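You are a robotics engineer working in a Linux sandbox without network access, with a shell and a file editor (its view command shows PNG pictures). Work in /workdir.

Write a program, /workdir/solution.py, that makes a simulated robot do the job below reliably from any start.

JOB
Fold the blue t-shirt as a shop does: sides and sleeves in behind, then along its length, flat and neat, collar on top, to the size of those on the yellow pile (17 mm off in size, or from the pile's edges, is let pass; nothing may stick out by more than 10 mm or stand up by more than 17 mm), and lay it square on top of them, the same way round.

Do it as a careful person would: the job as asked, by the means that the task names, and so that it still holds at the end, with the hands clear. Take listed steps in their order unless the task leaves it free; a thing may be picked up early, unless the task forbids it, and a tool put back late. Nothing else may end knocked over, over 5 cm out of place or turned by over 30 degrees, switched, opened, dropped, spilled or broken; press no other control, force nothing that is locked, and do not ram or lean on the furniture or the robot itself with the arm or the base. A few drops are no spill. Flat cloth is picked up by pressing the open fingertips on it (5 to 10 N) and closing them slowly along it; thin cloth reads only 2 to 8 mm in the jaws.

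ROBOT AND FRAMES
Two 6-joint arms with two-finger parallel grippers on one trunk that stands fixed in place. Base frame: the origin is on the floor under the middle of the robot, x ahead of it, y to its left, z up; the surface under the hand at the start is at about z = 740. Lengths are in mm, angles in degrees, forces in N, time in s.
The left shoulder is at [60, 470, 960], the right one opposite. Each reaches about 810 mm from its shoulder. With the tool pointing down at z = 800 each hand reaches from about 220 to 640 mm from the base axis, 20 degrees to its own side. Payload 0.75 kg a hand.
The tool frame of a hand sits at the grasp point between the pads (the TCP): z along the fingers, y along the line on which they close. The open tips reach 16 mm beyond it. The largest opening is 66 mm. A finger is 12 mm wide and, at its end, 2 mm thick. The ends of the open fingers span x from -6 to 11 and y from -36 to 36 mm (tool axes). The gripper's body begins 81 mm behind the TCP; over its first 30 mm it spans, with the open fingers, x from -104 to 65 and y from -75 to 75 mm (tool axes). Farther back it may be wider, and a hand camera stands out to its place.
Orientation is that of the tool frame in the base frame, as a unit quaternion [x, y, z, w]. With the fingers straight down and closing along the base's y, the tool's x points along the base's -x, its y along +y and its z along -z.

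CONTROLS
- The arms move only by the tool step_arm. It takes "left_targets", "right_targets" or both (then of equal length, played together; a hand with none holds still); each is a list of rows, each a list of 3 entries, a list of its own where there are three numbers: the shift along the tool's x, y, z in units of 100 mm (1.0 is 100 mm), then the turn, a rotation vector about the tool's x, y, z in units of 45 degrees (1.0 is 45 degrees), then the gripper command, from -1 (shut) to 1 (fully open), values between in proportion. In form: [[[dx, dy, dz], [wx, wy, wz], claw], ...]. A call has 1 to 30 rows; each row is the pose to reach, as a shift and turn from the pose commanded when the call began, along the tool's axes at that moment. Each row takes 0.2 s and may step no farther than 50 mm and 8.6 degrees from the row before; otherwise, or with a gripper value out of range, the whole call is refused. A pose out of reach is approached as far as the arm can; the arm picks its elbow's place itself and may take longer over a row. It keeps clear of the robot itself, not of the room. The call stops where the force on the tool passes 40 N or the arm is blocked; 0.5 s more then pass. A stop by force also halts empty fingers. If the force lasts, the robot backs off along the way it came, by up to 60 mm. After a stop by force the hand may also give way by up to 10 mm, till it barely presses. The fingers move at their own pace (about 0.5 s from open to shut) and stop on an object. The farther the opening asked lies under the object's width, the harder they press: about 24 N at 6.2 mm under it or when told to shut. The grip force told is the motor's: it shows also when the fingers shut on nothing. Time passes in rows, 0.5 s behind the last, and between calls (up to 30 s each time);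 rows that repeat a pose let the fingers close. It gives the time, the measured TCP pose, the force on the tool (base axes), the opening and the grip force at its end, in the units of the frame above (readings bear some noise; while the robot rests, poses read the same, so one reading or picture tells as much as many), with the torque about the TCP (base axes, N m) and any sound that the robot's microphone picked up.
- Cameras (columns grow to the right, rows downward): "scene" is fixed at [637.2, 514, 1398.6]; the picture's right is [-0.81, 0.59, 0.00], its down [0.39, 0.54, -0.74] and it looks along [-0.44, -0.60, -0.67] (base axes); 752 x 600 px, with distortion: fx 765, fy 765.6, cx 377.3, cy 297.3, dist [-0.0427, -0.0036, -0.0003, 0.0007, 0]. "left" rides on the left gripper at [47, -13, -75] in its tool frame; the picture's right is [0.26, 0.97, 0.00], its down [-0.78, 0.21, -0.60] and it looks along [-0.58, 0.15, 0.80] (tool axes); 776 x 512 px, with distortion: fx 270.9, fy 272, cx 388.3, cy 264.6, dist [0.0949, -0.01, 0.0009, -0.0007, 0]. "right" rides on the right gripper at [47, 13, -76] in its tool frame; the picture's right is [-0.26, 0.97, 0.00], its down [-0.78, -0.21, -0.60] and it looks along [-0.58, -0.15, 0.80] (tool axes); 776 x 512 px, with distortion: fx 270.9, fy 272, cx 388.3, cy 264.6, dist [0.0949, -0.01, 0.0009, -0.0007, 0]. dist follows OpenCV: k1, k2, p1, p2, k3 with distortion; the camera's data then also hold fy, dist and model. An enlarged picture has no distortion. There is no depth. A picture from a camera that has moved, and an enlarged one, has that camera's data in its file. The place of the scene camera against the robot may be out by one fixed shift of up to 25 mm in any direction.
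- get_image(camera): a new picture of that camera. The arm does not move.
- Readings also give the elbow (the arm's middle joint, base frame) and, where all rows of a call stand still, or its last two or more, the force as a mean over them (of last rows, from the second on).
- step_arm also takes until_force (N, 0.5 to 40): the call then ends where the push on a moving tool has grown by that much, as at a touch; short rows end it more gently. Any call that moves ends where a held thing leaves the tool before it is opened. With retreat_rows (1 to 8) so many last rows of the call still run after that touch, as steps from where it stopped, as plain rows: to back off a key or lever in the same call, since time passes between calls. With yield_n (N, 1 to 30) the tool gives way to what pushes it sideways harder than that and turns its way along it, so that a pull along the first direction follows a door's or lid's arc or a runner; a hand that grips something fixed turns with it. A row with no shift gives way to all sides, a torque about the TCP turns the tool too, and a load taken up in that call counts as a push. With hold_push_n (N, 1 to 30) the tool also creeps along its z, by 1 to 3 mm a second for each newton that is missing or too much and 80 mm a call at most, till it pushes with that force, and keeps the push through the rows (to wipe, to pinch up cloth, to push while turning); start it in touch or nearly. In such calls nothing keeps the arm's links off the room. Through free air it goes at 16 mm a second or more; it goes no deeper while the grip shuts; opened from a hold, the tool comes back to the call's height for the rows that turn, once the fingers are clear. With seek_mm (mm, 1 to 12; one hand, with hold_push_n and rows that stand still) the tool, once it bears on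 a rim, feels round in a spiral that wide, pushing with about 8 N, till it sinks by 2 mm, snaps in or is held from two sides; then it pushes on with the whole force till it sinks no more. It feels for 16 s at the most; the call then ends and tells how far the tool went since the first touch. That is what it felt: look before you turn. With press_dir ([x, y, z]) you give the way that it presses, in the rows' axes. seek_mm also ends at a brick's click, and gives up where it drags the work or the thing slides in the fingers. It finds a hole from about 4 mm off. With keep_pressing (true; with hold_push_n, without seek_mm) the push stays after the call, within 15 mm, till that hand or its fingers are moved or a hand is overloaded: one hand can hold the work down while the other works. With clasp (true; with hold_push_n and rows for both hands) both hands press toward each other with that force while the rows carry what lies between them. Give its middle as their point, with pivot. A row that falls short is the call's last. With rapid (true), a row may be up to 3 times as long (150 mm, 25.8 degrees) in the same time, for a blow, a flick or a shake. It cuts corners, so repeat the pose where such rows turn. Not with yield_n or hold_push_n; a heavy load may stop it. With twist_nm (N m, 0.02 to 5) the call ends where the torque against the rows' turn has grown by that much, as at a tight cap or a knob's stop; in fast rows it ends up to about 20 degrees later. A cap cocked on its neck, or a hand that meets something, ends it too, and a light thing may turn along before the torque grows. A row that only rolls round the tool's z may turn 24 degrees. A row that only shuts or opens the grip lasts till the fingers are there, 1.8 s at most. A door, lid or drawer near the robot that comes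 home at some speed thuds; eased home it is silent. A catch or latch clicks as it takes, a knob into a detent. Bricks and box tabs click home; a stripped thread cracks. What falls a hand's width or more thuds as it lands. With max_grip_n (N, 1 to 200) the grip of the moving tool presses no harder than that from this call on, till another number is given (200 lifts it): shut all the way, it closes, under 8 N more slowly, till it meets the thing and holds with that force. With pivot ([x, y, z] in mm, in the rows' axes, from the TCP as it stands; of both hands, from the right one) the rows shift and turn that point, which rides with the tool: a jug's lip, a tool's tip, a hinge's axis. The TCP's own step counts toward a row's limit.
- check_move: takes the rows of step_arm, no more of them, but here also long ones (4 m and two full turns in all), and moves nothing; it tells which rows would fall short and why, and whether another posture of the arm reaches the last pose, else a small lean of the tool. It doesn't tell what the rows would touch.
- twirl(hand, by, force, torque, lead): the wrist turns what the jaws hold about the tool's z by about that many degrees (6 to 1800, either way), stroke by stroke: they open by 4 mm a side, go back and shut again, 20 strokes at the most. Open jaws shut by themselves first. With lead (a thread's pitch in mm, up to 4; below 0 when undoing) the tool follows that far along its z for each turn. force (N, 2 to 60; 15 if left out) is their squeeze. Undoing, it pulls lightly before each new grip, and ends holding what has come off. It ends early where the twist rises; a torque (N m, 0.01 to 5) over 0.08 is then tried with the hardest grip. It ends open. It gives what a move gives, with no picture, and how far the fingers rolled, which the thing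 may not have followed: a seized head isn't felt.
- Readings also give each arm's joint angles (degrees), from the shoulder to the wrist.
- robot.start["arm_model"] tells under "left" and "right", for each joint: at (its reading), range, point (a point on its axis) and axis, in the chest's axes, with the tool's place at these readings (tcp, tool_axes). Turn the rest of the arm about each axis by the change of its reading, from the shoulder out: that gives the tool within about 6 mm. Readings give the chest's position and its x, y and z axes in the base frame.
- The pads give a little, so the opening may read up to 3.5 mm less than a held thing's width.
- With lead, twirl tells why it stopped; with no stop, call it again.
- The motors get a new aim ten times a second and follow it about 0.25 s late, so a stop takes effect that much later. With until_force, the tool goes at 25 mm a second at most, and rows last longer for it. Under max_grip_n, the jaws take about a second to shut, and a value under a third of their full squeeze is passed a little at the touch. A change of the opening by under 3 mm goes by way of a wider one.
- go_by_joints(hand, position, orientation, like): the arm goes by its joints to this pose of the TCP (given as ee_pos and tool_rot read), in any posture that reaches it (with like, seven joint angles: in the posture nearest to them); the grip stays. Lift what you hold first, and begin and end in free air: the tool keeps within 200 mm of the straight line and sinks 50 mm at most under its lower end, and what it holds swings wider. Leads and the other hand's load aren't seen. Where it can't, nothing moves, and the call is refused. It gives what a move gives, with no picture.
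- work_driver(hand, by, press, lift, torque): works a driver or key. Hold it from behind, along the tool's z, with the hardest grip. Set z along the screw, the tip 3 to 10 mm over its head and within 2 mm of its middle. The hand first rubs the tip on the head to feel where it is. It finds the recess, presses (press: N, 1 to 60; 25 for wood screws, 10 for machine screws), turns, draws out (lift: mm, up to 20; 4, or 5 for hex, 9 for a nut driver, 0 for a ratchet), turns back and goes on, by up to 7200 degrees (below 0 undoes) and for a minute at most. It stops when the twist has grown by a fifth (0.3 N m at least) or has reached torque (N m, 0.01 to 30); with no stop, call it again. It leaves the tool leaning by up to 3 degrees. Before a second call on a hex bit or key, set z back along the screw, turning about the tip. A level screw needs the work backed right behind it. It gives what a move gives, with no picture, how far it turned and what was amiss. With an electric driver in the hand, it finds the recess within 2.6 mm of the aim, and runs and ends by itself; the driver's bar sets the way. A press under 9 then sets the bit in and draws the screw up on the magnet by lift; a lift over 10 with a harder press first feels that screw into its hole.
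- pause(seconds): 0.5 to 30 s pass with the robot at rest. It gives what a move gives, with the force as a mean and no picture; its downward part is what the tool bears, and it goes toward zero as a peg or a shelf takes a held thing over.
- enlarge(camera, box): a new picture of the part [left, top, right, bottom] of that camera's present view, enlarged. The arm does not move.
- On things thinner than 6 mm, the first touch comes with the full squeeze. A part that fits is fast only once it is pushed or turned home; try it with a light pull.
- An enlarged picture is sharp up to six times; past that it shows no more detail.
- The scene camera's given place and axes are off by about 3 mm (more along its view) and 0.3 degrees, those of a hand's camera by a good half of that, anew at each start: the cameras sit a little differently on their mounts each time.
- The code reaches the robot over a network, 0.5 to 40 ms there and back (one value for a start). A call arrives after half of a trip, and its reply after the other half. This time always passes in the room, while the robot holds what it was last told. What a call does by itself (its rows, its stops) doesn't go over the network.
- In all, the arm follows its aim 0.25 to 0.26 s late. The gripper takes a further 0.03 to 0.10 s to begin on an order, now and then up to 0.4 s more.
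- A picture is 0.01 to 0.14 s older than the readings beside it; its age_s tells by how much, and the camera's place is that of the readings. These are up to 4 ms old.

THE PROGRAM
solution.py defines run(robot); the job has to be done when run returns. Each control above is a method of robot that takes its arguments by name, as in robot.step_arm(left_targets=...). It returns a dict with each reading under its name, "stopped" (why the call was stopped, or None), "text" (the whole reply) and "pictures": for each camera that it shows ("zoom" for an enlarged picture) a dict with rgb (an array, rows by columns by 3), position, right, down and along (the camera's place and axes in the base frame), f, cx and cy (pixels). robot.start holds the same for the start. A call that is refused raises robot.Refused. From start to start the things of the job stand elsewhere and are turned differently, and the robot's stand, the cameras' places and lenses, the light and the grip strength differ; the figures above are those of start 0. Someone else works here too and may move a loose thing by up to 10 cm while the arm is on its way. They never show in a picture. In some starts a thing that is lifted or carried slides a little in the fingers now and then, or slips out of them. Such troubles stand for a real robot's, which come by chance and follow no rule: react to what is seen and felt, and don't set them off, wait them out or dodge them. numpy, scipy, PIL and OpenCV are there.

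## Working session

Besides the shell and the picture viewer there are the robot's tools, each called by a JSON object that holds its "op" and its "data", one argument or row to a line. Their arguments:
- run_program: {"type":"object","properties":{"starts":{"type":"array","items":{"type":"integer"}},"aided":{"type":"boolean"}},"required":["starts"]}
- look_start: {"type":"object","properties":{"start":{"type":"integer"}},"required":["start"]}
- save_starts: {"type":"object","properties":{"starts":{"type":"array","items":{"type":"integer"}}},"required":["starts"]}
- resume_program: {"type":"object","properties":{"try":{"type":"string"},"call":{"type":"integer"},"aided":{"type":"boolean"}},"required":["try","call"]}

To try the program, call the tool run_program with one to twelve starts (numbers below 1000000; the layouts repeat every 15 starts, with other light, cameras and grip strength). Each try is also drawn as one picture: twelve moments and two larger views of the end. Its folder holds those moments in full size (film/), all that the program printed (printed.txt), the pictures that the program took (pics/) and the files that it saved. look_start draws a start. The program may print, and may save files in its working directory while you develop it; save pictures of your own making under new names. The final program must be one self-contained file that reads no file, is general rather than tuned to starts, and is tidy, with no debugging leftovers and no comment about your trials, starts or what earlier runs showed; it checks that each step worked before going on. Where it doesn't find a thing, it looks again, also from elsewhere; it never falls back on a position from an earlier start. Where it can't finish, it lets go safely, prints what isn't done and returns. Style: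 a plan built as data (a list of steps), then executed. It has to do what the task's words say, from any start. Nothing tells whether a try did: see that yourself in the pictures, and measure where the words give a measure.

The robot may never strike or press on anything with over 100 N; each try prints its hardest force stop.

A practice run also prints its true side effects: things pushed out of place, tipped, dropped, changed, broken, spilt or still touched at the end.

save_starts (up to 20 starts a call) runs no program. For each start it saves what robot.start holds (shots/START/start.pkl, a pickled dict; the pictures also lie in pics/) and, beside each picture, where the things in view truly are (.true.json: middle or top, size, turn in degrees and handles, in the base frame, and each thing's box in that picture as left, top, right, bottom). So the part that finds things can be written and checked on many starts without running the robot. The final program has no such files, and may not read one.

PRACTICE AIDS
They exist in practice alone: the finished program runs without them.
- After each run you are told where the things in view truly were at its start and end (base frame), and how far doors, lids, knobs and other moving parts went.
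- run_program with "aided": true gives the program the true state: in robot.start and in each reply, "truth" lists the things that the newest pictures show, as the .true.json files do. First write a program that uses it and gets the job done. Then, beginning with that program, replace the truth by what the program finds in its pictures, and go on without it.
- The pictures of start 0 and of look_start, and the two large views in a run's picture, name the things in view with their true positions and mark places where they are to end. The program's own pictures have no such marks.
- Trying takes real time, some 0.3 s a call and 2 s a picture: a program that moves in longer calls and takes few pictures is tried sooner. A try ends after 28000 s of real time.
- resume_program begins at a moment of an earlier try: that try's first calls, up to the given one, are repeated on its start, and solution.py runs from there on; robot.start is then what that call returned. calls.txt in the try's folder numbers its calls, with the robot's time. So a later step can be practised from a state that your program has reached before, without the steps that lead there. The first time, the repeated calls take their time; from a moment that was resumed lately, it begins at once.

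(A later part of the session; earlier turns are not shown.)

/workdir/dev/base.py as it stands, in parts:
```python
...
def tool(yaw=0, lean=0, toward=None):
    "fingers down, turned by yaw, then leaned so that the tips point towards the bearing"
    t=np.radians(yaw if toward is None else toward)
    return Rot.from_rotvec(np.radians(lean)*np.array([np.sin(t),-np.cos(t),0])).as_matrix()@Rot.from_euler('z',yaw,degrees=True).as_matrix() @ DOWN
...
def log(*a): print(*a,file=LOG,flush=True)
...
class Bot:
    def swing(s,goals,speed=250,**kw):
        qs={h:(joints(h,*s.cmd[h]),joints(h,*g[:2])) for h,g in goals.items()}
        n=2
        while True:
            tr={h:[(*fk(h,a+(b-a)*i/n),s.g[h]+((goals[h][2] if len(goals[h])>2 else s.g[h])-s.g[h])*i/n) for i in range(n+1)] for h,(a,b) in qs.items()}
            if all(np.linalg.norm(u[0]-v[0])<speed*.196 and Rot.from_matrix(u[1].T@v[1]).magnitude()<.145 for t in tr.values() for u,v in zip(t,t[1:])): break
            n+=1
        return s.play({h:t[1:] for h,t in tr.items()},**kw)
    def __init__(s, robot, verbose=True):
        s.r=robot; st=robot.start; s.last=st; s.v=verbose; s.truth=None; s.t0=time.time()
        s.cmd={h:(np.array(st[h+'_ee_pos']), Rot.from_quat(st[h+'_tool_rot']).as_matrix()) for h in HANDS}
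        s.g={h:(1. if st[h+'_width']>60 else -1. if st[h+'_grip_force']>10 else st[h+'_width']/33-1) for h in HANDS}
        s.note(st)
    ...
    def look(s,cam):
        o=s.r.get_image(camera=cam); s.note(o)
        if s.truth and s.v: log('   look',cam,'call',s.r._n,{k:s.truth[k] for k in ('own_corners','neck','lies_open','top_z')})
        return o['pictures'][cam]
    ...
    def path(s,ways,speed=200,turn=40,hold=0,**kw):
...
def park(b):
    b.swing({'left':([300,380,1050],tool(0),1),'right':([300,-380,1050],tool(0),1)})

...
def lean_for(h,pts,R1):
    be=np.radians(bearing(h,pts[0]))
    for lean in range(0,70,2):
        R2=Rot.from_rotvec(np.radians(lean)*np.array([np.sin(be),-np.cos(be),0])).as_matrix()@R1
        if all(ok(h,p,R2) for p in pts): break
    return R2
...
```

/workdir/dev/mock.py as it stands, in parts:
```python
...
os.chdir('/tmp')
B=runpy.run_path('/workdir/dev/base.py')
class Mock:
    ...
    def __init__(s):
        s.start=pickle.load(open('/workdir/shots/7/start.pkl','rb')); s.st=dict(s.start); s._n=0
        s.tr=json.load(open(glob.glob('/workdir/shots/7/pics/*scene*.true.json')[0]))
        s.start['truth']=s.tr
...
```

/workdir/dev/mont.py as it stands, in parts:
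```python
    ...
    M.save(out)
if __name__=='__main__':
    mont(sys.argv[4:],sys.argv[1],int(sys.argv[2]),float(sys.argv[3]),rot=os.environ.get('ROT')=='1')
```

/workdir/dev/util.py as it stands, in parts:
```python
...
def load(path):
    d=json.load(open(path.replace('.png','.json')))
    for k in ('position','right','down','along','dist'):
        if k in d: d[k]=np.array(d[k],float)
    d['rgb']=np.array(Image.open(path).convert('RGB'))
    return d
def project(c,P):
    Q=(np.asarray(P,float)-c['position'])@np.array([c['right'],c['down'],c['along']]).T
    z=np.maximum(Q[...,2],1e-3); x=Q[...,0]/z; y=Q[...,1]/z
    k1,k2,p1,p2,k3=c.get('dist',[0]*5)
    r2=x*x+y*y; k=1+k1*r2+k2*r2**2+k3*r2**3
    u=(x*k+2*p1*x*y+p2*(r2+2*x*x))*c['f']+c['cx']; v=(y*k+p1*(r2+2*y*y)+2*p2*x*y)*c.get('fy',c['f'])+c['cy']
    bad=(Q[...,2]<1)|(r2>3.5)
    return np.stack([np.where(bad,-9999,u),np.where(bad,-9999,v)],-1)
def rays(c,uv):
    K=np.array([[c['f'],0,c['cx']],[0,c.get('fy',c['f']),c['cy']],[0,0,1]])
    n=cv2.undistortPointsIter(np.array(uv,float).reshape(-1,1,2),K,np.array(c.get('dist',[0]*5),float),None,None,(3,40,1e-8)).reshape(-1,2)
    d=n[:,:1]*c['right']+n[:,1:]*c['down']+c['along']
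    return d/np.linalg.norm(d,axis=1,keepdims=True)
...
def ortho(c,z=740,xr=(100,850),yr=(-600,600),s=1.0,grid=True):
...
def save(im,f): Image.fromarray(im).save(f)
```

View /workdir/view/a.png

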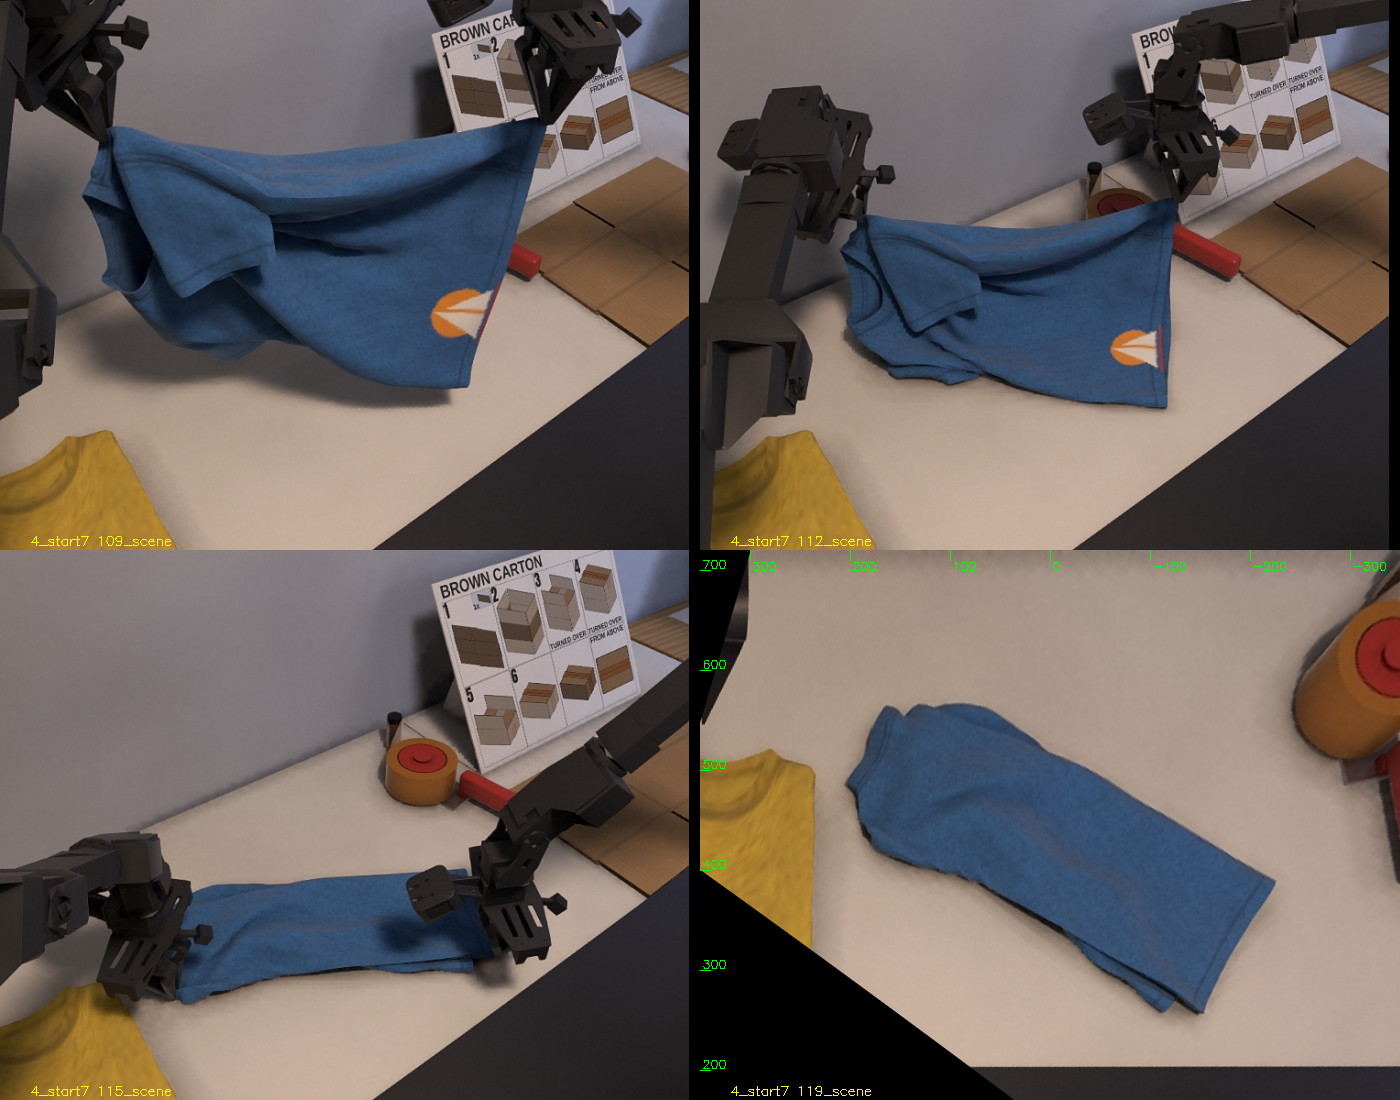

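```bash
cd /workdir; cat runs/025_start7/log.txt | cut -c1-200; grep right runs/024_start7/log.txt | head -8 | cut -c1-200
```

```text
pinch tool left [643.  96. 745.] (np.float64(-25.0), 36)
t=100.8 real=2 #2 left cmd [643.  96. 837.] err [-6.8 26.1 19.2] w 34.0 F [-8.2, 5.5, 0.2] 
t=100.8 real=2 #2 right cmd [246.  98. 837.] err [ 44.8 -23.5  36.7] w 51.9 F [-2.6, -4.9, 0.8] 
      ['right hand out of reach, approached as far as the arm can: row 14 (row 14: the arm is stretched; short by 10.0 mm and 1.0 degrees)'] None
resync left 101.5
resync right 102.3
t=103.6 real=5 #5 left cmd [643.  96. 792.] err [-1.9  3.9 -7.4] w 32.5 F [-8.2, 6.5, 2.0] 
t=103.6 real=5 #5 right cmd [246.  98. 792.] err [ 0.9  0.9 14.9] w 50.0 F [-5.9, -17.5, 4.9] 
t=105.1 real=9 #6 left cmd [646.  91. 768.] err [ 0.2  2.1 -2.2] w 32.5 F [2.6, -0.9, 1.9] 
t=105.1 real=9 #6 right cmd [245.  97. 745.] err [ 2.1  3.1 27.3] w 50.0 F [-2.1, -6.1, 4.6] 
      ['right hand out of reach, approached as far as the arm can: row 5 (row 5: joint 2 at its end (1 is at the shoulder); short by 9.0 mm and 0.0 degrees)'] None
resync left 105.9
resync right 106.6
t=107.3 real=17 #9 left cmd [644.  95. 756.] err [ 0.8 -0.7  3.5] w 32.5 F [4.9, -2.8, 7.2] 
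t=107.3 real=17 #9 right cmd [247.  99. 766.] err [0.1 0.4 3.7] w 50.0 F [-1.3, -6.2, 3.9] 
t=108.0 real=20 #10 right cmd [247.  99. 762.] err [0.1 0.5 7.6] w 50.0 F [-5.9, -18.3, 4.9] 
t=108.7 real=22 #11 right cmd [247.  99. 758.] err [ 0.1  0.8 11.5] w 50.0 F [-5.8, -17.9, 6.0] 
      ["right hand out of reach, approached as far as the arm can: row 1 (row 1: the arm would meet the robot's body; short by 4.0 mm and 0.0 degrees)"] None
resync right 109.5
t=110.2 real=27 #13 right cmd [247.  99. 764.] err [-0.1 -0.2  3.9] w 50.0 F [-5.7, -17.1, 5.3] 
miss {'left': array([ 0.6, -0.9,  1.6]), 'right': array([ 1.4,  1. , 10.7])}
t=111.9 real=33 #14 left cmd [644.  95. 756.] err [-0.3 -3.2  3.9] w 1.5 F [6.4, -4.5, 6.3] 
t=111.9 real=33 #14 right cmd [247.  99. 764.] err [ 0.4 -1.4 -2.2] w 0.0 F [1.7, 0.1, 2.5] 
widths [1.5, 0.0]
t=100.8 real=2 #2 right cmd [252.  98. 837.] err [ 59.2 -34.5  51.1] w 33.8 F [-3.1, -5.8, 0.7] 
      ['right hand out of reach, approached as far as the arm can: row 14 (row 14: the arm is stretched; short by 33.0 mm and 0.0 degrees)'] None
resync right 102.3
t=103.8 real=5 #5 right cmd [252.  98. 792.] err [ 1.1  3.  27.8] w 32.3 F [-6.8, -23.6, 7.1] 
t=105.1 real=7 #6 right cmd [251.  95. 732.] err [ 1.8  4.7 39.3] w 32.3 F [-2.9, -9.6, 5.3] 
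resync right 106.6
t=107.3 real=15 #9 right cmd [251.  96. 764.] err [0.6 1.3 4.7] w 32.3 F [-3.4, -12.2, 4.3] 
t=108.1 real=17 #10 right cmd [251.  96. 760.] err [1.2 3.  8.4] w 32.3 F [-1.8, -6.3, 3.9] 
```

```bash
cd /workdir; cat > /tmp/a.py <<'E'
import sys,glob,json; sys.path.insert(0,'/workdir/dev')
from util import *
ims=[]
for s in range(15):
    th={}
    for cam in ('scene','left','right'):
        f=glob.glob(f'shots/{s}/pics/*{cam}.png')[0]
        for t in json.load(open(f.replace('.png','.true.json')))['things']:
            if t['name'] not in th or t['centre'][2]>th[t['name']]['centre'][2]: th[t['name']]=t
    f=glob.glob(f'shots/{s}/pics/*scene.png')[0]; c=load(f)
    im=ortho(c,742,(100,850),(-600,560),3.)
    def px(p): return (int((560-p[1])/3),int((850-p[0])/3))
    for k,t in th.items():
        if 'size' in t and ('yellow' in k or 'tape' in k):
            a=np.radians(t['yaw']); u=np.array([np.cos(a),np.sin(a)]); v=np.array([-u[1],u[0]])
            cv2.polylines(im,[np.array([px(np.array(t['centre'][:2])+i*u*t['size'][0]/2+j*v*t['size'][1]/2) for i,j in ((1,1),(1,-1),(-1,-1),(-1,1))])],True,(255,0,255),1)
    cv2.putText(im,str(s),(350,240),0,.6,(255,255,255),2); ims.append(im)
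    print(s,np.round(c['position']),{k:t['centre'] for k,t in th.items() if 'tape' in k or 'blue' in k})
ims.append(ims[0]*0)
save(np.vstack([np.hstack(ims[i:i+4]) for i in range(0,16,4)]),'view/a.png')
E
python3 /tmp/a.py
```

```text
0 [ 637.  514. 1399.] {'blue t-shirt': [482.0, 110.0, 768.0], 'red tape gun': [589.0, -256.0, 769.0]}
1 [ 542. -396. 1300.] {'blue t-shirt': [435.0, 90.0, 768.0], 'red tape gun': [589.0, -256.0, 769.0]}
2 [ 480.  286. 1440.] {'blue t-shirt': [495.0, -80.0, 768.0], 'red tape gun': [589.0, -456.0, 769.0]}
3 [-100.  438. 1363.] {'blue t-shirt': [310.0, 41.0, 768.0], 'red tape gun': [489.0, -356.0, 769.0]}
4 [ 300. -517. 1370.] {'blue t-shirt': [434.0, -18.0, 768.0]}
5 [-174. -376. 1300.] {'blue t-shirt': [418.0, -138.0, 768.0]}
6 [ 528.  402. 1414.] {'blue t-shirt': [418.0, 57.0, 768.0]}
7 [ -56.  306. 1422.] {'blue t-shirt': [423.0, 50.0, 768.0], 'red tape gun': [539.0, -306.0, 769.0]}
8 [-167.  383. 1292.] {'blue t-shirt': [336.0, -14.0, 768.0], 'red tape gun': [489.0, -356.0, 769.0]}
9 [ -89.  533. 1310.] {'blue t-shirt': [388.0, 42.0, 768.0], 'red tape gun': [539.0, -306.0, 769.0]}
10 [ -36. -378. 1441.] {'blue t-shirt': [436.0, -150.0, 768.0]}
11 [ 165. -620. 1273.] {'blue t-shirt': [532.0, -141.0, 768.0], 'red tape gun': [639.0, -506.0, 769.0]}
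12 [-130.  382. 1295.] {'blue t-shirt': [380.0, 63.0, 768.0], 'red tape gun': [539.0, -306.0, 769.0]}
13 [ 519.  356. 1419.] {'blue t-shirt': [424.0, -88.0, 768.0], 'red tape gun': [539.0, -406.0, 769.0]}
14 [-146.  390. 1258.] {'blue t-shirt': [447.0, 142.0, 768.0], 'red tape gun': [589.0, -256.0, 769.0]}
```

View /workdir/view/a.png

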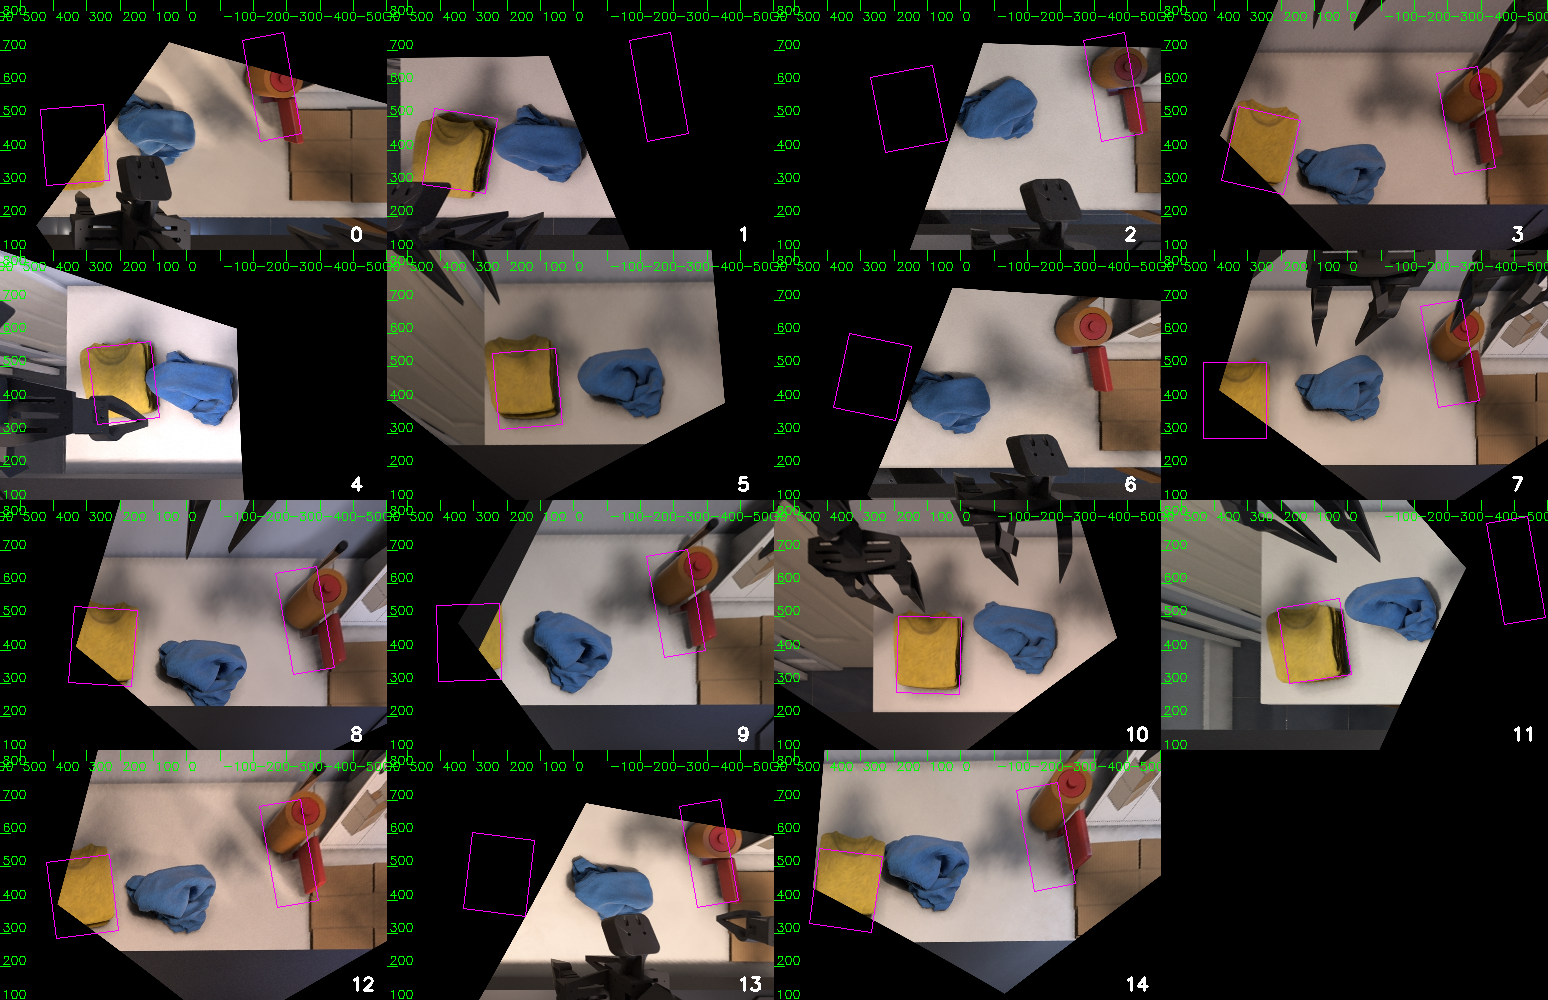

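```bash
cd /workdir; cat > /tmp/a.py <<'E'
import sys,glob,json; sys.path.insert(0,'/workdir/dev')
from util import *
ims=[]
for s in range(15):
    th={}
    for cam in ('scene','left','right'):
        f=glob.glob(f'shots/{s}/pics/*{cam}.png')[0]
        for t in json.load(open(f.replace('.png','.true.json')))['things']:
            if t['name'] not in th or t['centre'][2]>th[t['name']]['centre'][2]: th[t['name']]=t
    for cam in ('left','right'):
        f=glob.glob(f'shots/{s}/pics/*{cam}.png')[0]; c=load(f)
        for t in json.load(open(f.replace('.png','.true.json')))['things']:
            if 'yellow' in t['name'] and 'box' in t and t['centre'][2]>765:
                a=np.radians(t['yaw']); u=np.array([np.cos(a),np.sin(a),0]); v=np.array([-u[1],u[0],0])
                P=np.array([np.array(t['centre'])+i*u*t['size'][0]/2+j*v*t['size'][1]/2+[0,0,k*10.5] for i in (1,-1) for j in (1,-1) for k in (1,-1)])
                uv=project(c,P); bx=np.r_[uv.min(0),uv.max(0)]
                print(s,cam,np.round(c['position']),np.round(c['along'],2),t['box'],np.round(bx-t['box']))
                if cam=='left':
                    im=c['rgb'].copy()
                    for p in uv: cv2.circle(im,tuple(np.int32(np.clip(p,-2000,2000))),3,(255,0,255),-1)
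                    ims.append(cv2.resize(im[::-1,::-1],None,fx=.5,fy=.5,interpolation=cv2.INTER_AREA))
while len(ims)%4: ims.append(ims[0]*0)
save(np.vstack([np.hstack(ims[i:i+4]) for i in range(0,len(ims),4)]),'view/a.png')
E
python3 /tmp/a.py
```

```text
0 left [ 377.  334. 1093.] [ 0.56  0.16 -0.81] [277, -3, 494, 212] [ -20. -134.   32.   16.]
0 right [ 299.  -55. 1064.] [ 0.57 -0.16 -0.81] [721, 25, 825, 196] [-10720. -10024.     23.     32.]
1 left [ 300.  220. 1069.] [ 0.57  0.16 -0.81] [360, -10, 611, 252] [-7. 32. 16. 44.]
1 right [ 302.  -38. 1042.] [ 0.57 -0.16 -0.81] [736, 61, 822, 187] [-10735. -10060.    151.     20.]
2 left [ 235.   52. 1124.] [ 0.57  0.17 -0.81] [340, 229, 454, 334] [ 0. -8. 18.  3.]
2 right [ 385. -340. 1101.] [ 0.56 -0.16 -0.81] [803, 142, 817, 171] [-1.0802e+04 -1.0141e+04  7.0000e+00  4.0000e+01]
3 left [ 310.  206. 1124.] [ 0.56  0.16 -0.81] [303, -4, 519, 242] [  1. -11.  21.  20.]
3 right [ 290.  -87. 1080.] [ 0.57 -0.16 -0.81] [650, -28, 829, 179] [-10649.  -9971.     32.     27.]
4 left [ 228.   84. 1138.] [ 0.57  0.17 -0.81] [354, 190, 481, 313] [ -5. -21.  16.  -2.]
4 right [ 268. -147. 1147.] [ 0.57 -0.16 -0.81] [595, -20, 828, 182] [-10594.  -9979.     59.     68.]
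5 left [ 305.   17. 1043.] [ 0.56  0.17 -0.81] [361, 120, 568, 319] [  2. -23.  41.  -2.]
5 right [ 288. -237. 1150.] [ 0.56 -0.16 -0.81] [670, -28, 829, 181] [-10669.  -9971.     20.     38.]
6 left [ 282.  117. 1090.] [ 0.56  0.16 -0.81] [372, 164, 560, 324] [-14. -19.  12.   6.]
6 right [ 228.  -79. 1140.] [ 0.56 -0.17 -0.81] [615, 120, 800, 183] [-31. -62. 131.  84.]
7 left [ 270.  149. 1121.] [ 0.57  0.16 -0.81] [408, 121, 594, 283] [ -6. -19.  26.  10.]
7 right [ 299.  -60. 1113.] [ 0.57 -0.16 -0.81] [730, 10, 826, 168] [-10729. -10009.    128.     24.]
8 left [ 280.  122. 1073.] [ 0.57  0.17 -0.81] [359, 133, 563, 323] [ -0. -46.  36. -13.]
8 right [ 291.  -93. 1120.] [ 0.57 -0.16 -0.81] [635, -28, 829, 182] [-1.0634e+04 -9.9710e+03  2.0000e+00  3.0000e+01]
9 left [ 376.  292. 1094.] [ 0.56  0.16 -0.81] [305, -4, 520, 222] [ -9. -99.  25.  17.]
9 right [ 288.  -98. 1084.] [ 0.57 -0.16 -0.81] [727, -28, 829, 171] [-10726.  -9971.    133.     57.]
10 left [ 307.    0. 1043.] [ 0.57  0.17 -0.81] [355, 12, 621, 284] [-14. -33.  17.   6.]
10 right [ 261. -270. 1155.] [ 0.57 -0.16 -0.81] [626, -28, 829, 191] [-1.0625e+04 -9.9710e+03 -5.0000e+00  9.0000e+00]
11 left [ 297.   68. 1075.] [ 0.56  0.17 -0.81] [293, 73, 473, 276] [-12.  -3.  23.  12.]
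11 right [ 408. -293. 1082.] [ 0.56 -0.16 -0.81] [720, -28, 829, 116] [-10719.  -9971.    -55.     11.]
12 left [ 253.  174. 1166.] [ 0.57  0.16 -0.81] [374, 89, 518, 241] [ 2. 30. 23. 37.]
12 right [ 287. -101. 1091.] [ 0.57 -0.17 -0.81] [773, 75, 821, 170] [-10772. -10074.     41.     49.]
13 left [ 280.  122. 1097.] [ 0.57  0.16 -0.81] [316, 135, 489, 296] [16.  8. 39. 28.]
13 right [ 351. -183. 1069.] [ 0.56 -0.16 -0.81] [787, 132, 818, 173] [-10786. -10131.    160.     46.]
14 left [ 280.  251. 1153.] [ 0.56  0.16 -0.81] [331, 90, 495, 261] [ 5. -2. 31. 22.]
14 right [ 299.  -47. 1067.] [ 0.57 -0.16 -0.81] [684, -11, 828, 204] [-10683.  -9988.    125.     22.]
```

View /workdir/view/a.png

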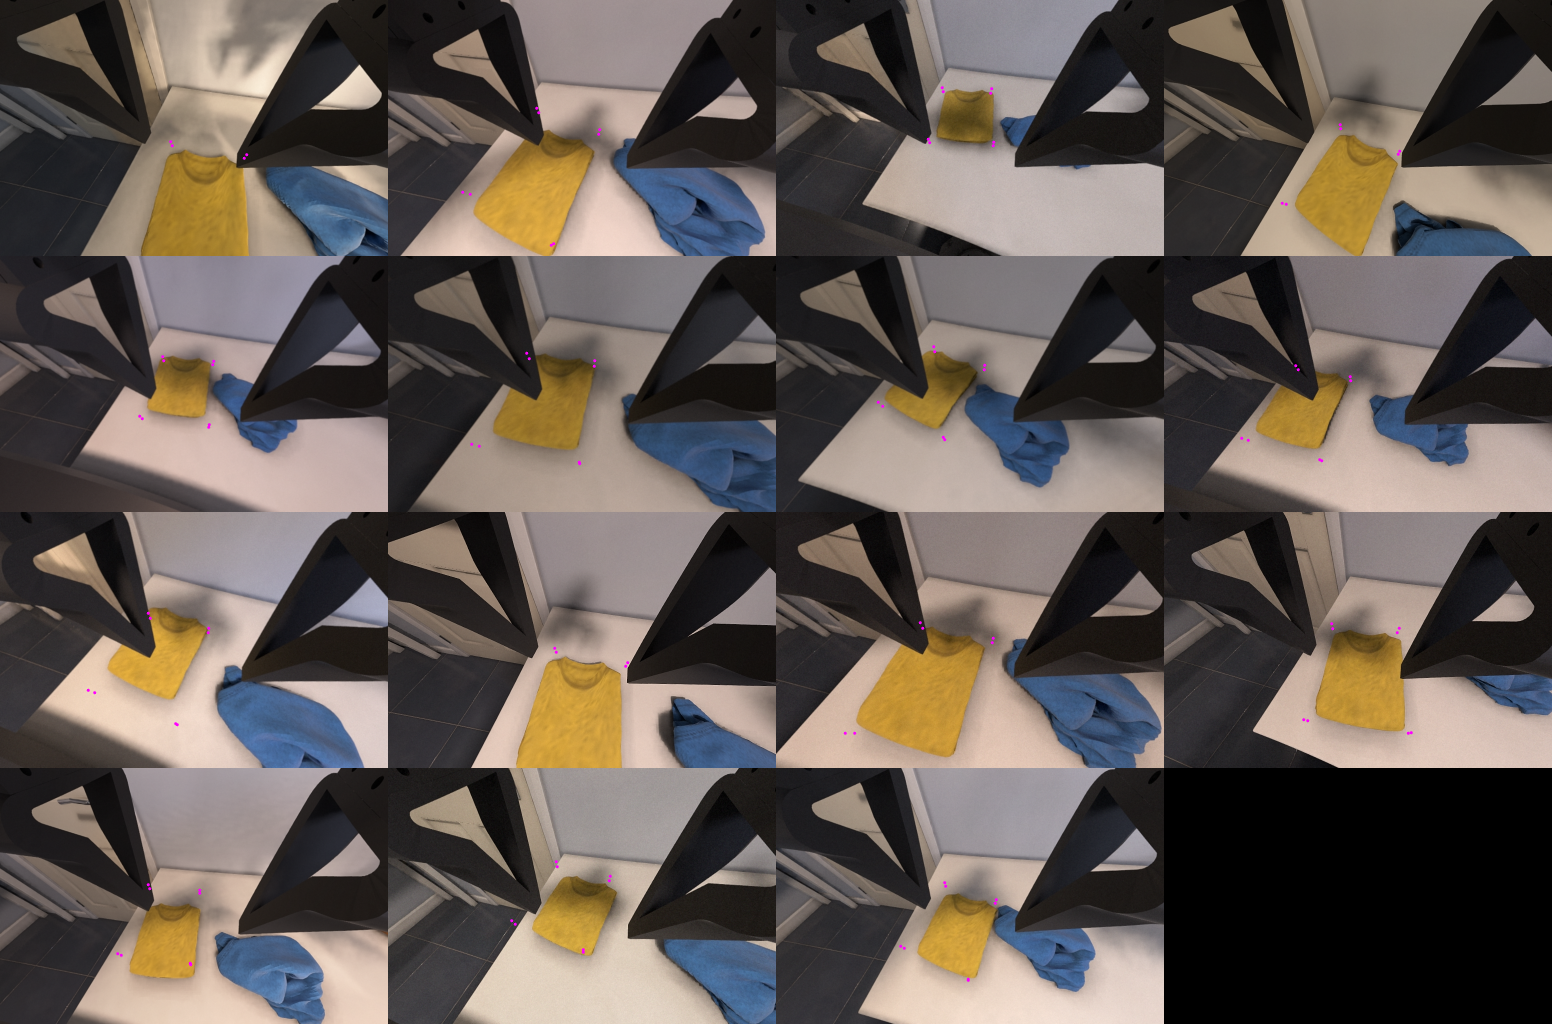

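```bash
cd /workdir; cat > dev/manh.py <<'E'
import sys,glob,json; sys.path.insert(0,'/workdir/dev')
from util import *
from scipy.spatial.transform import Rotation as Rot
def undist(c,f=230,W=1000,H=640):
    K=np.array([[c['f'],0,c['cx']],[0,c.get('fy',c['f']),c['cy']],[0,0,1]]); K2=np.array([[f,0,W/2],[0,f,H/2],[0,0,1]])
    return cv2.undistort(c['rgb'],K,np.array(c['dist'],float),None,K2),K2
def segs(c):
    g=np.log(cv2.GaussianBlur(c['rgb'].astype(np.float32).mean(2),(0,0),1.0)+12)
    g=np.clip((g-np.log(12))*80,0,255).astype(np.uint8)
    L=cv2.createLineSegmentDetector(cv2.LSD_REFINE_STD,0.8,0.6,1.0).detect(g)[0].reshape(-1,2,2)
    L=L[np.linalg.norm(L[:,0]-L[:,1],axis=1)>25]
    return L
def fit(c,L):
    a,b=rays(c,L[:,0]),rays(c,L[:,1]); n=np.cross(a,b); ln=np.linalg.norm(n,axis=1); n/=ln[:,None]
    g=np.radians(np.arange(-9,9.1,1.5)); G=np.stack(np.meshgrid(g,g,g),-1).reshape(-1,3)
    e=np.abs(np.einsum('gij,nj->gni',Rot.from_rotvec(G).as_matrix(),n)).min(2)
    sc=(np.exp(-(e/.02)**2)*ln).sum(1); r=G[sc.argmax()]
    for it in range(10):
        m=Rot.from_rotvec(r).apply(n); k=np.abs(m).argmin(1); e=m[np.arange(len(m)),k]
        w=ln**2*np.exp(-(e/.015)**2); J=np.cross(m,np.eye(3)[k])
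        Hs=(J.T*w)@J
        r=(Rot.from_rotvec(-np.linalg.solve(Hs+1e-4*np.eye(3),(J.T*w)@e))*Rot.from_rotvec(r)).as_rotvec()
    return r,k,np.abs(e)<.015,np.linalg.eigvalsh(Hs)
if __name__=='__main__':
  ims=[]
  for s in range(15):
    f=glob.glob(f'shots/{s}/pics/*left.png')[0]; c=load(f); L=segs(c); r,k,inl,ev=fit(c,L)
    R=Rot.from_rotvec(r); c2=dict(c,**{q:R.apply(c[q]) for q in ('right','down','along')})
    print(s,np.round(np.degrees(r),1),np.round(np.sqrt(ev),2))
    im=c['rgb'].copy()
    for l,kk,i in zip(L,k,inl): cv2.line(im,tuple(np.int32(l[0])),tuple(np.int32(l[1])),[(255,0,0),(0,255,0),(0,255,255)][kk] if i else (90,90,90),2)
    for t in json.load(open(f.replace('.png','.true.json')))['things']:
        if 'yellow' in t['name'] and 'box' in t and t['centre'][2]>765:
            a=np.radians(t['yaw']); u=np.array([np.cos(a),np.sin(a),0]); v=np.array([-u[1],u[0],0])
            P=np.array([np.array(t['centre'])+i*u*t['size'][0]/2+j*v*t['size'][1]/2+[0,0,k*10.5] for i in (1,-1) for j in (1,-1) for k in (1,)])
            for p in project(c2,P): cv2.circle(im,tuple(np.int32(np.clip(p,-2000,2000))),4,(255,0,255),-1)
    ims.append(cv2.resize(im[::-1,::-1],None,fx=.5,fy=.5,interpolation=cv2.INTER_AREA))
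  while len(ims)%4: ims.append(ims[0]*0)
  save(np.vstack([np.hstack(ims[i:i+4]) for i in range(0,len(ims),4)]),'view/a.png')
E
python3 dev/manh.py
```

```text
0 [ 0.9 -0.8 -0.9] [0.68 0.84 1.08]
1 [-0.4 -4.1 -6.7] [0.28 0.53 1.  ]
2 [0.9 0.7 1.1] [0.42 0.67 0.92]
3 [ 1.5 -0.3  1.8] [0.66 0.81 1.06]
4 [-1.3  1.7 -0.1] [0.43 0.65 1.18]
5 [-0.7  2.8  1.5] [0.36 0.49 0.83]
6 [-1.7 -0.5  1.1] [0.45 0.51 0.86]
7 [-0.9 -0.1  0.7] [0.36 0.51 0.91]
8 [-3.6  4.1  5. ] [0.36 0.54 0.96]
9 [-0.4 -0.4 -3. ] [0.5  0.67 1.04]
10 [-1.6 -0.3  1.1] [0.36 0.51 0.77]
11 [ 0.9 -0.6  2.6] [0.52 0.84 1.05]
12 [ 4.6 -4.3 -2.7] [0.54 0.67 1.13]
13 [ 4.9 -1.8  2.8] [0.58 0.63 1.08]
14 [ 3.8 -0.4 -2.2] [0.6  0.7  1.15]
```

View /workdir/view/a.png

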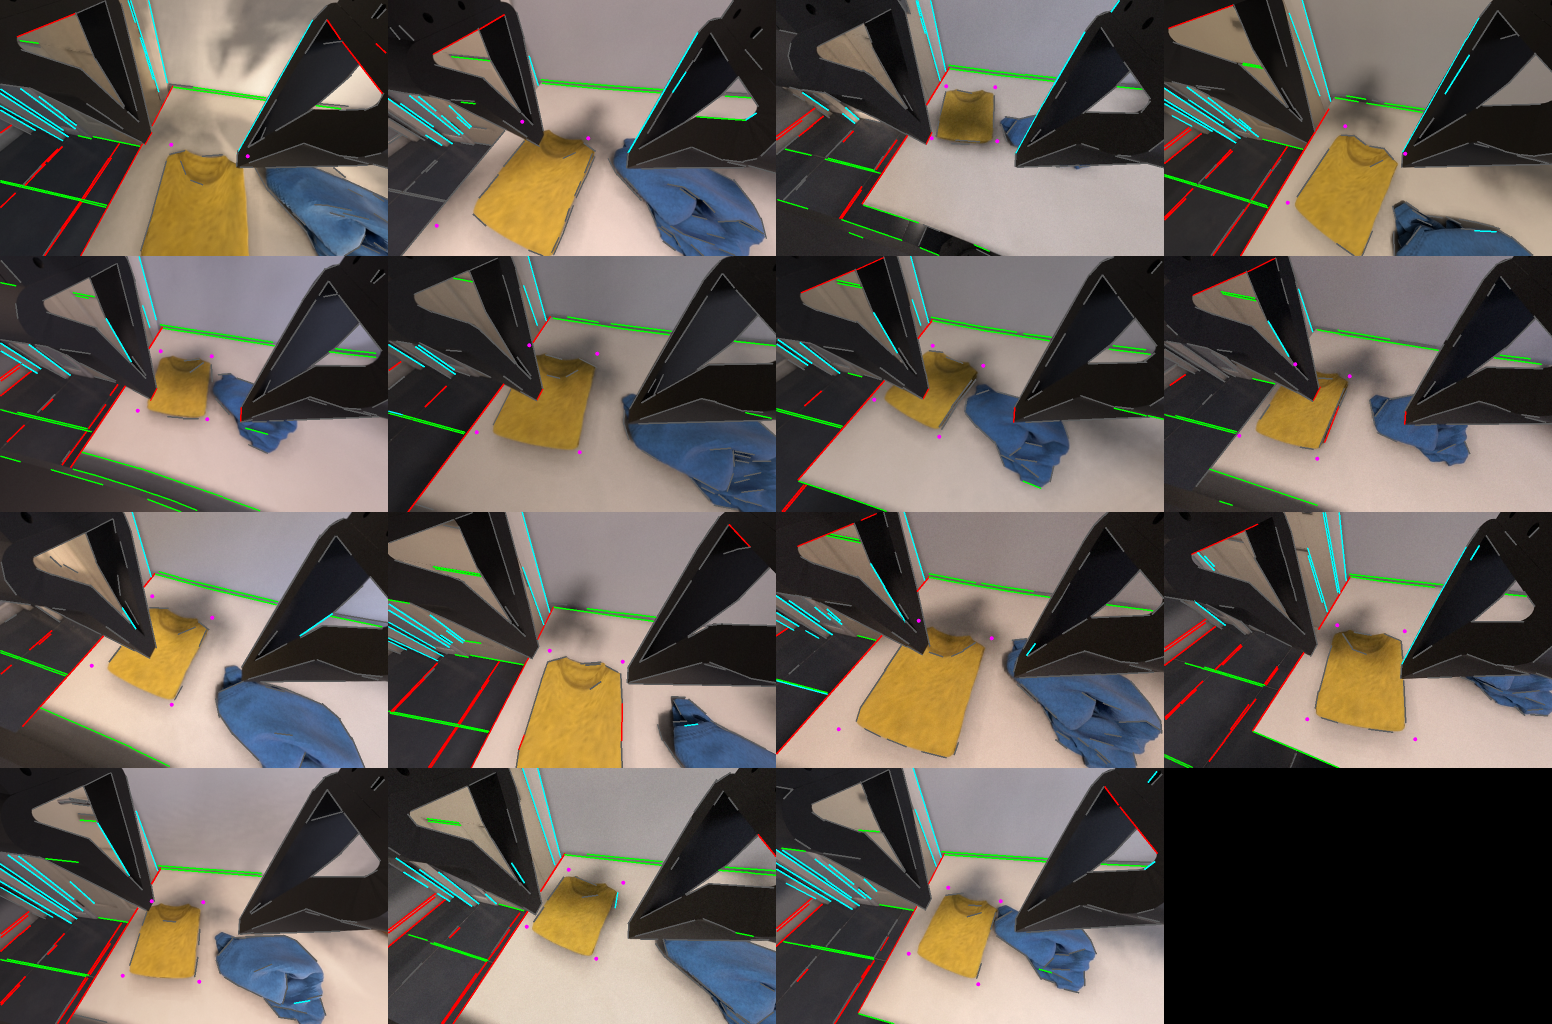

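```bash
cd /workdir; cat > /tmp/a.py <<'E'
import sys,glob,json,pickle; sys.path.insert(0,'/workdir/dev')
from util import *
from scipy.spatial.transform import Rotation as Rot
out=[]
for h in ('left','right'):
  st=[]
  for s in range(15):
    S=pickle.load(open(f'shots/{s}/start.pkl','rb')); c=S['pictures'][h]; R=Rot.from_quat(S[h+'_tool_rot']).as_matrix(); p=np.array(S[h+'_ee_pos'])
    if h=='left': print(s,np.round(R.T@(np.array(c['position'])-p),1),np.round(R.T@c['along'],3),np.round(R.T@c['right'],3),round(c['f']),round(c['cx']),round(c['cy']),c['rgb'].shape,np.round(c['dist'],3))
    c={k:np.array(v) if isinstance(v,list) else v for k,v in c.items()}
    x,y=np.meshgrid(np.linspace(-1.5,1.5,751),np.linspace(-1,1,501))
    uv=project(c,c['position']+100*(c['along']+x[...,None]*c['right']+y[...,None]*c['down'])).astype(np.float32)
    st.append(cv2.remap(c['rgb'],uv[...,0],uv[...,1],1))
  st=np.array(st); im=np.clip(np.percentile(st,80,axis=0)*1.8,0,255).astype(np.uint8)
  for v in np.arange(-1.5,1.6,.25):
    cv2.line(im,(int((v+1.5)*250),0),(int((v+1.5)*250),500),(0,255,0),1); cv2.putText(im,'%.2f'%v,(int((v+1.5)*250)+2,12),0,.4,(255,0,0))
    cv2.line(im,(0,int((v+1)*250)),(750,int((v+1)*250)),(0,255,0),1); cv2.putText(im,'%.2f'%v,(2,int((v+1)*250)-2),0,.4,(255,0,0))
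  out.append(im)
save(np.hstack(out),'view/a.png')
E
python3 /tmp/a.py
cat > dev/exp17.py <<'E'
def run(robot):
    b=Bot(robot,verbose=False); park(b)
    for h,sg in (('left',1),('right',-1)):
        for p,yaw,lean in (((330,300,1100),0,0),((330,100,1100),0,0),((330,-50,1100),0,0),((450,100,1100),0,-10),((450,100,950),0,0),((450,100,950),-60,0),((450,100,950),50,0),((560,80,900),-35,25),((300,0,900),-70,15),((500,0,1200),-45,60),((330,300,1100),0,0)):
            p=np.array(p,float)*[1,sg,1]; R=lean_for(h,[p],tool(sg*yaw,lean))
            b.swing({h:(p,R,1)}); c=b.look(h)
            log(json.dumps([h,b.last[h+'_joint angles'],b.last[h+'_tool_rot'],b.last[h+'_ee_pos']]))
        park(b)
E
cat dev/base.py dev/exp17.py > solution.py; python3 dev/mock.py | tail -3
```

```text
0 [ 48.5 -12.8 -75.7] [-0.577  0.154  0.802] [ 0.257  0.967 -0.001] 271 388 265 (512, 776, 3) [ 0.095 -0.01   0.001 -0.001  0.   ]
1 [ 46.2 -13.4 -75.8] [-0.577  0.154  0.802] [ 0.255  0.967 -0.002] 271 388 265 (512, 776, 3) [ 0.095 -0.01   0.001 -0.001  0.   ]
2 [ 47.6 -11.6 -75.2] [-0.576  0.153  0.803] [ 0.256  0.967 -0.001] 271 388 265 (512, 776, 3) [ 0.095 -0.01   0.001 -0.001  0.   ]
3 [ 47.8 -11.6 -75.6] [-0.577  0.152  0.803] [0.256 0.967 0.001] 271 388 265 (512, 776, 3) [ 0.095 -0.01   0.001 -0.001  0.   ]
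4 [ 46.3 -12.  -75.6] [-0.575  0.152  0.804] [0.257 0.966 0.002] 271 388 265 (512, 776, 3) [ 0.095 -0.01   0.001 -0.001  0.   ]
5 [ 47.1 -11.6 -75.6] [-0.575  0.154  0.803] [ 0.257  0.966 -0.001] 271 388 265 (512, 776, 3) [ 0.095 -0.01   0.001 -0.001  0.   ]
6 [ 47.5 -13.  -75.3] [-0.576  0.15   0.804] [0.254 0.967 0.002] 271 388 265 (512, 776, 3) [ 0.095 -0.01   0.001 -0.001  0.   ]
7 [ 46.  -12.8 -75.6] [-0.577  0.152  0.803] [0.256 0.967 0.002] 271 388 265 (512, 776, 3) [ 0.095 -0.01   0.001 -0.001  0.   ]
8 [ 47.4 -13.4 -75.6] [-0.576  0.153  0.803] [0.257 0.966 0.   ] 271 388 265 (512, 776, 3) [ 0.095 -0.01   0.001 -0.001  0.   ]
9 [ 47.8 -12.6 -75.5] [-0.577  0.154  0.802] [ 0.257  0.966 -0.001] 271 388 265 (512, 776, 3) [ 0.095 -0.01   0.001 -0.001  0.   ]
10 [ 46.5 -12.1 -75.5] [-0.577  0.152  0.803] [ 0.255  0.967 -0.   ] 271 388 265 (512, 776, 3) [ 0.095 -0.01   0.001 -0.001  0.   ]
11 [ 47.4 -13.  -75.7] [-0.577  0.153  0.802] [ 0.257  0.967 -0.   ] 271 388 265 (512, 776, 3) [ 0.095 -0.01   0.001 -0.001  0.   ]
12 [ 48.1 -12.6 -75.6] [-0.577  0.153  0.802] [0.256 0.967 0.   ] 271 388 265 (512, 776, 3) [ 0.095 -0.01   0.001 -0.001  0.   ]
13 [ 47.6 -11.9 -75.3] [-0.577  0.154  0.802] [ 0.257  0.966 -0.001] 271 388 265 (512, 776, 3) [ 0.095 -0.01   0.001 -0.001  0.   ]
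14 [ 46.8 -11.8 -75.3] [-0.577  0.155  0.802] [ 0.257  0.966 -0.002] 271 388 265 (512, 776, 3) [ 0.095 -0.01   0.001 -0.001  0.   ]
mock ok 46.10000000000001
```

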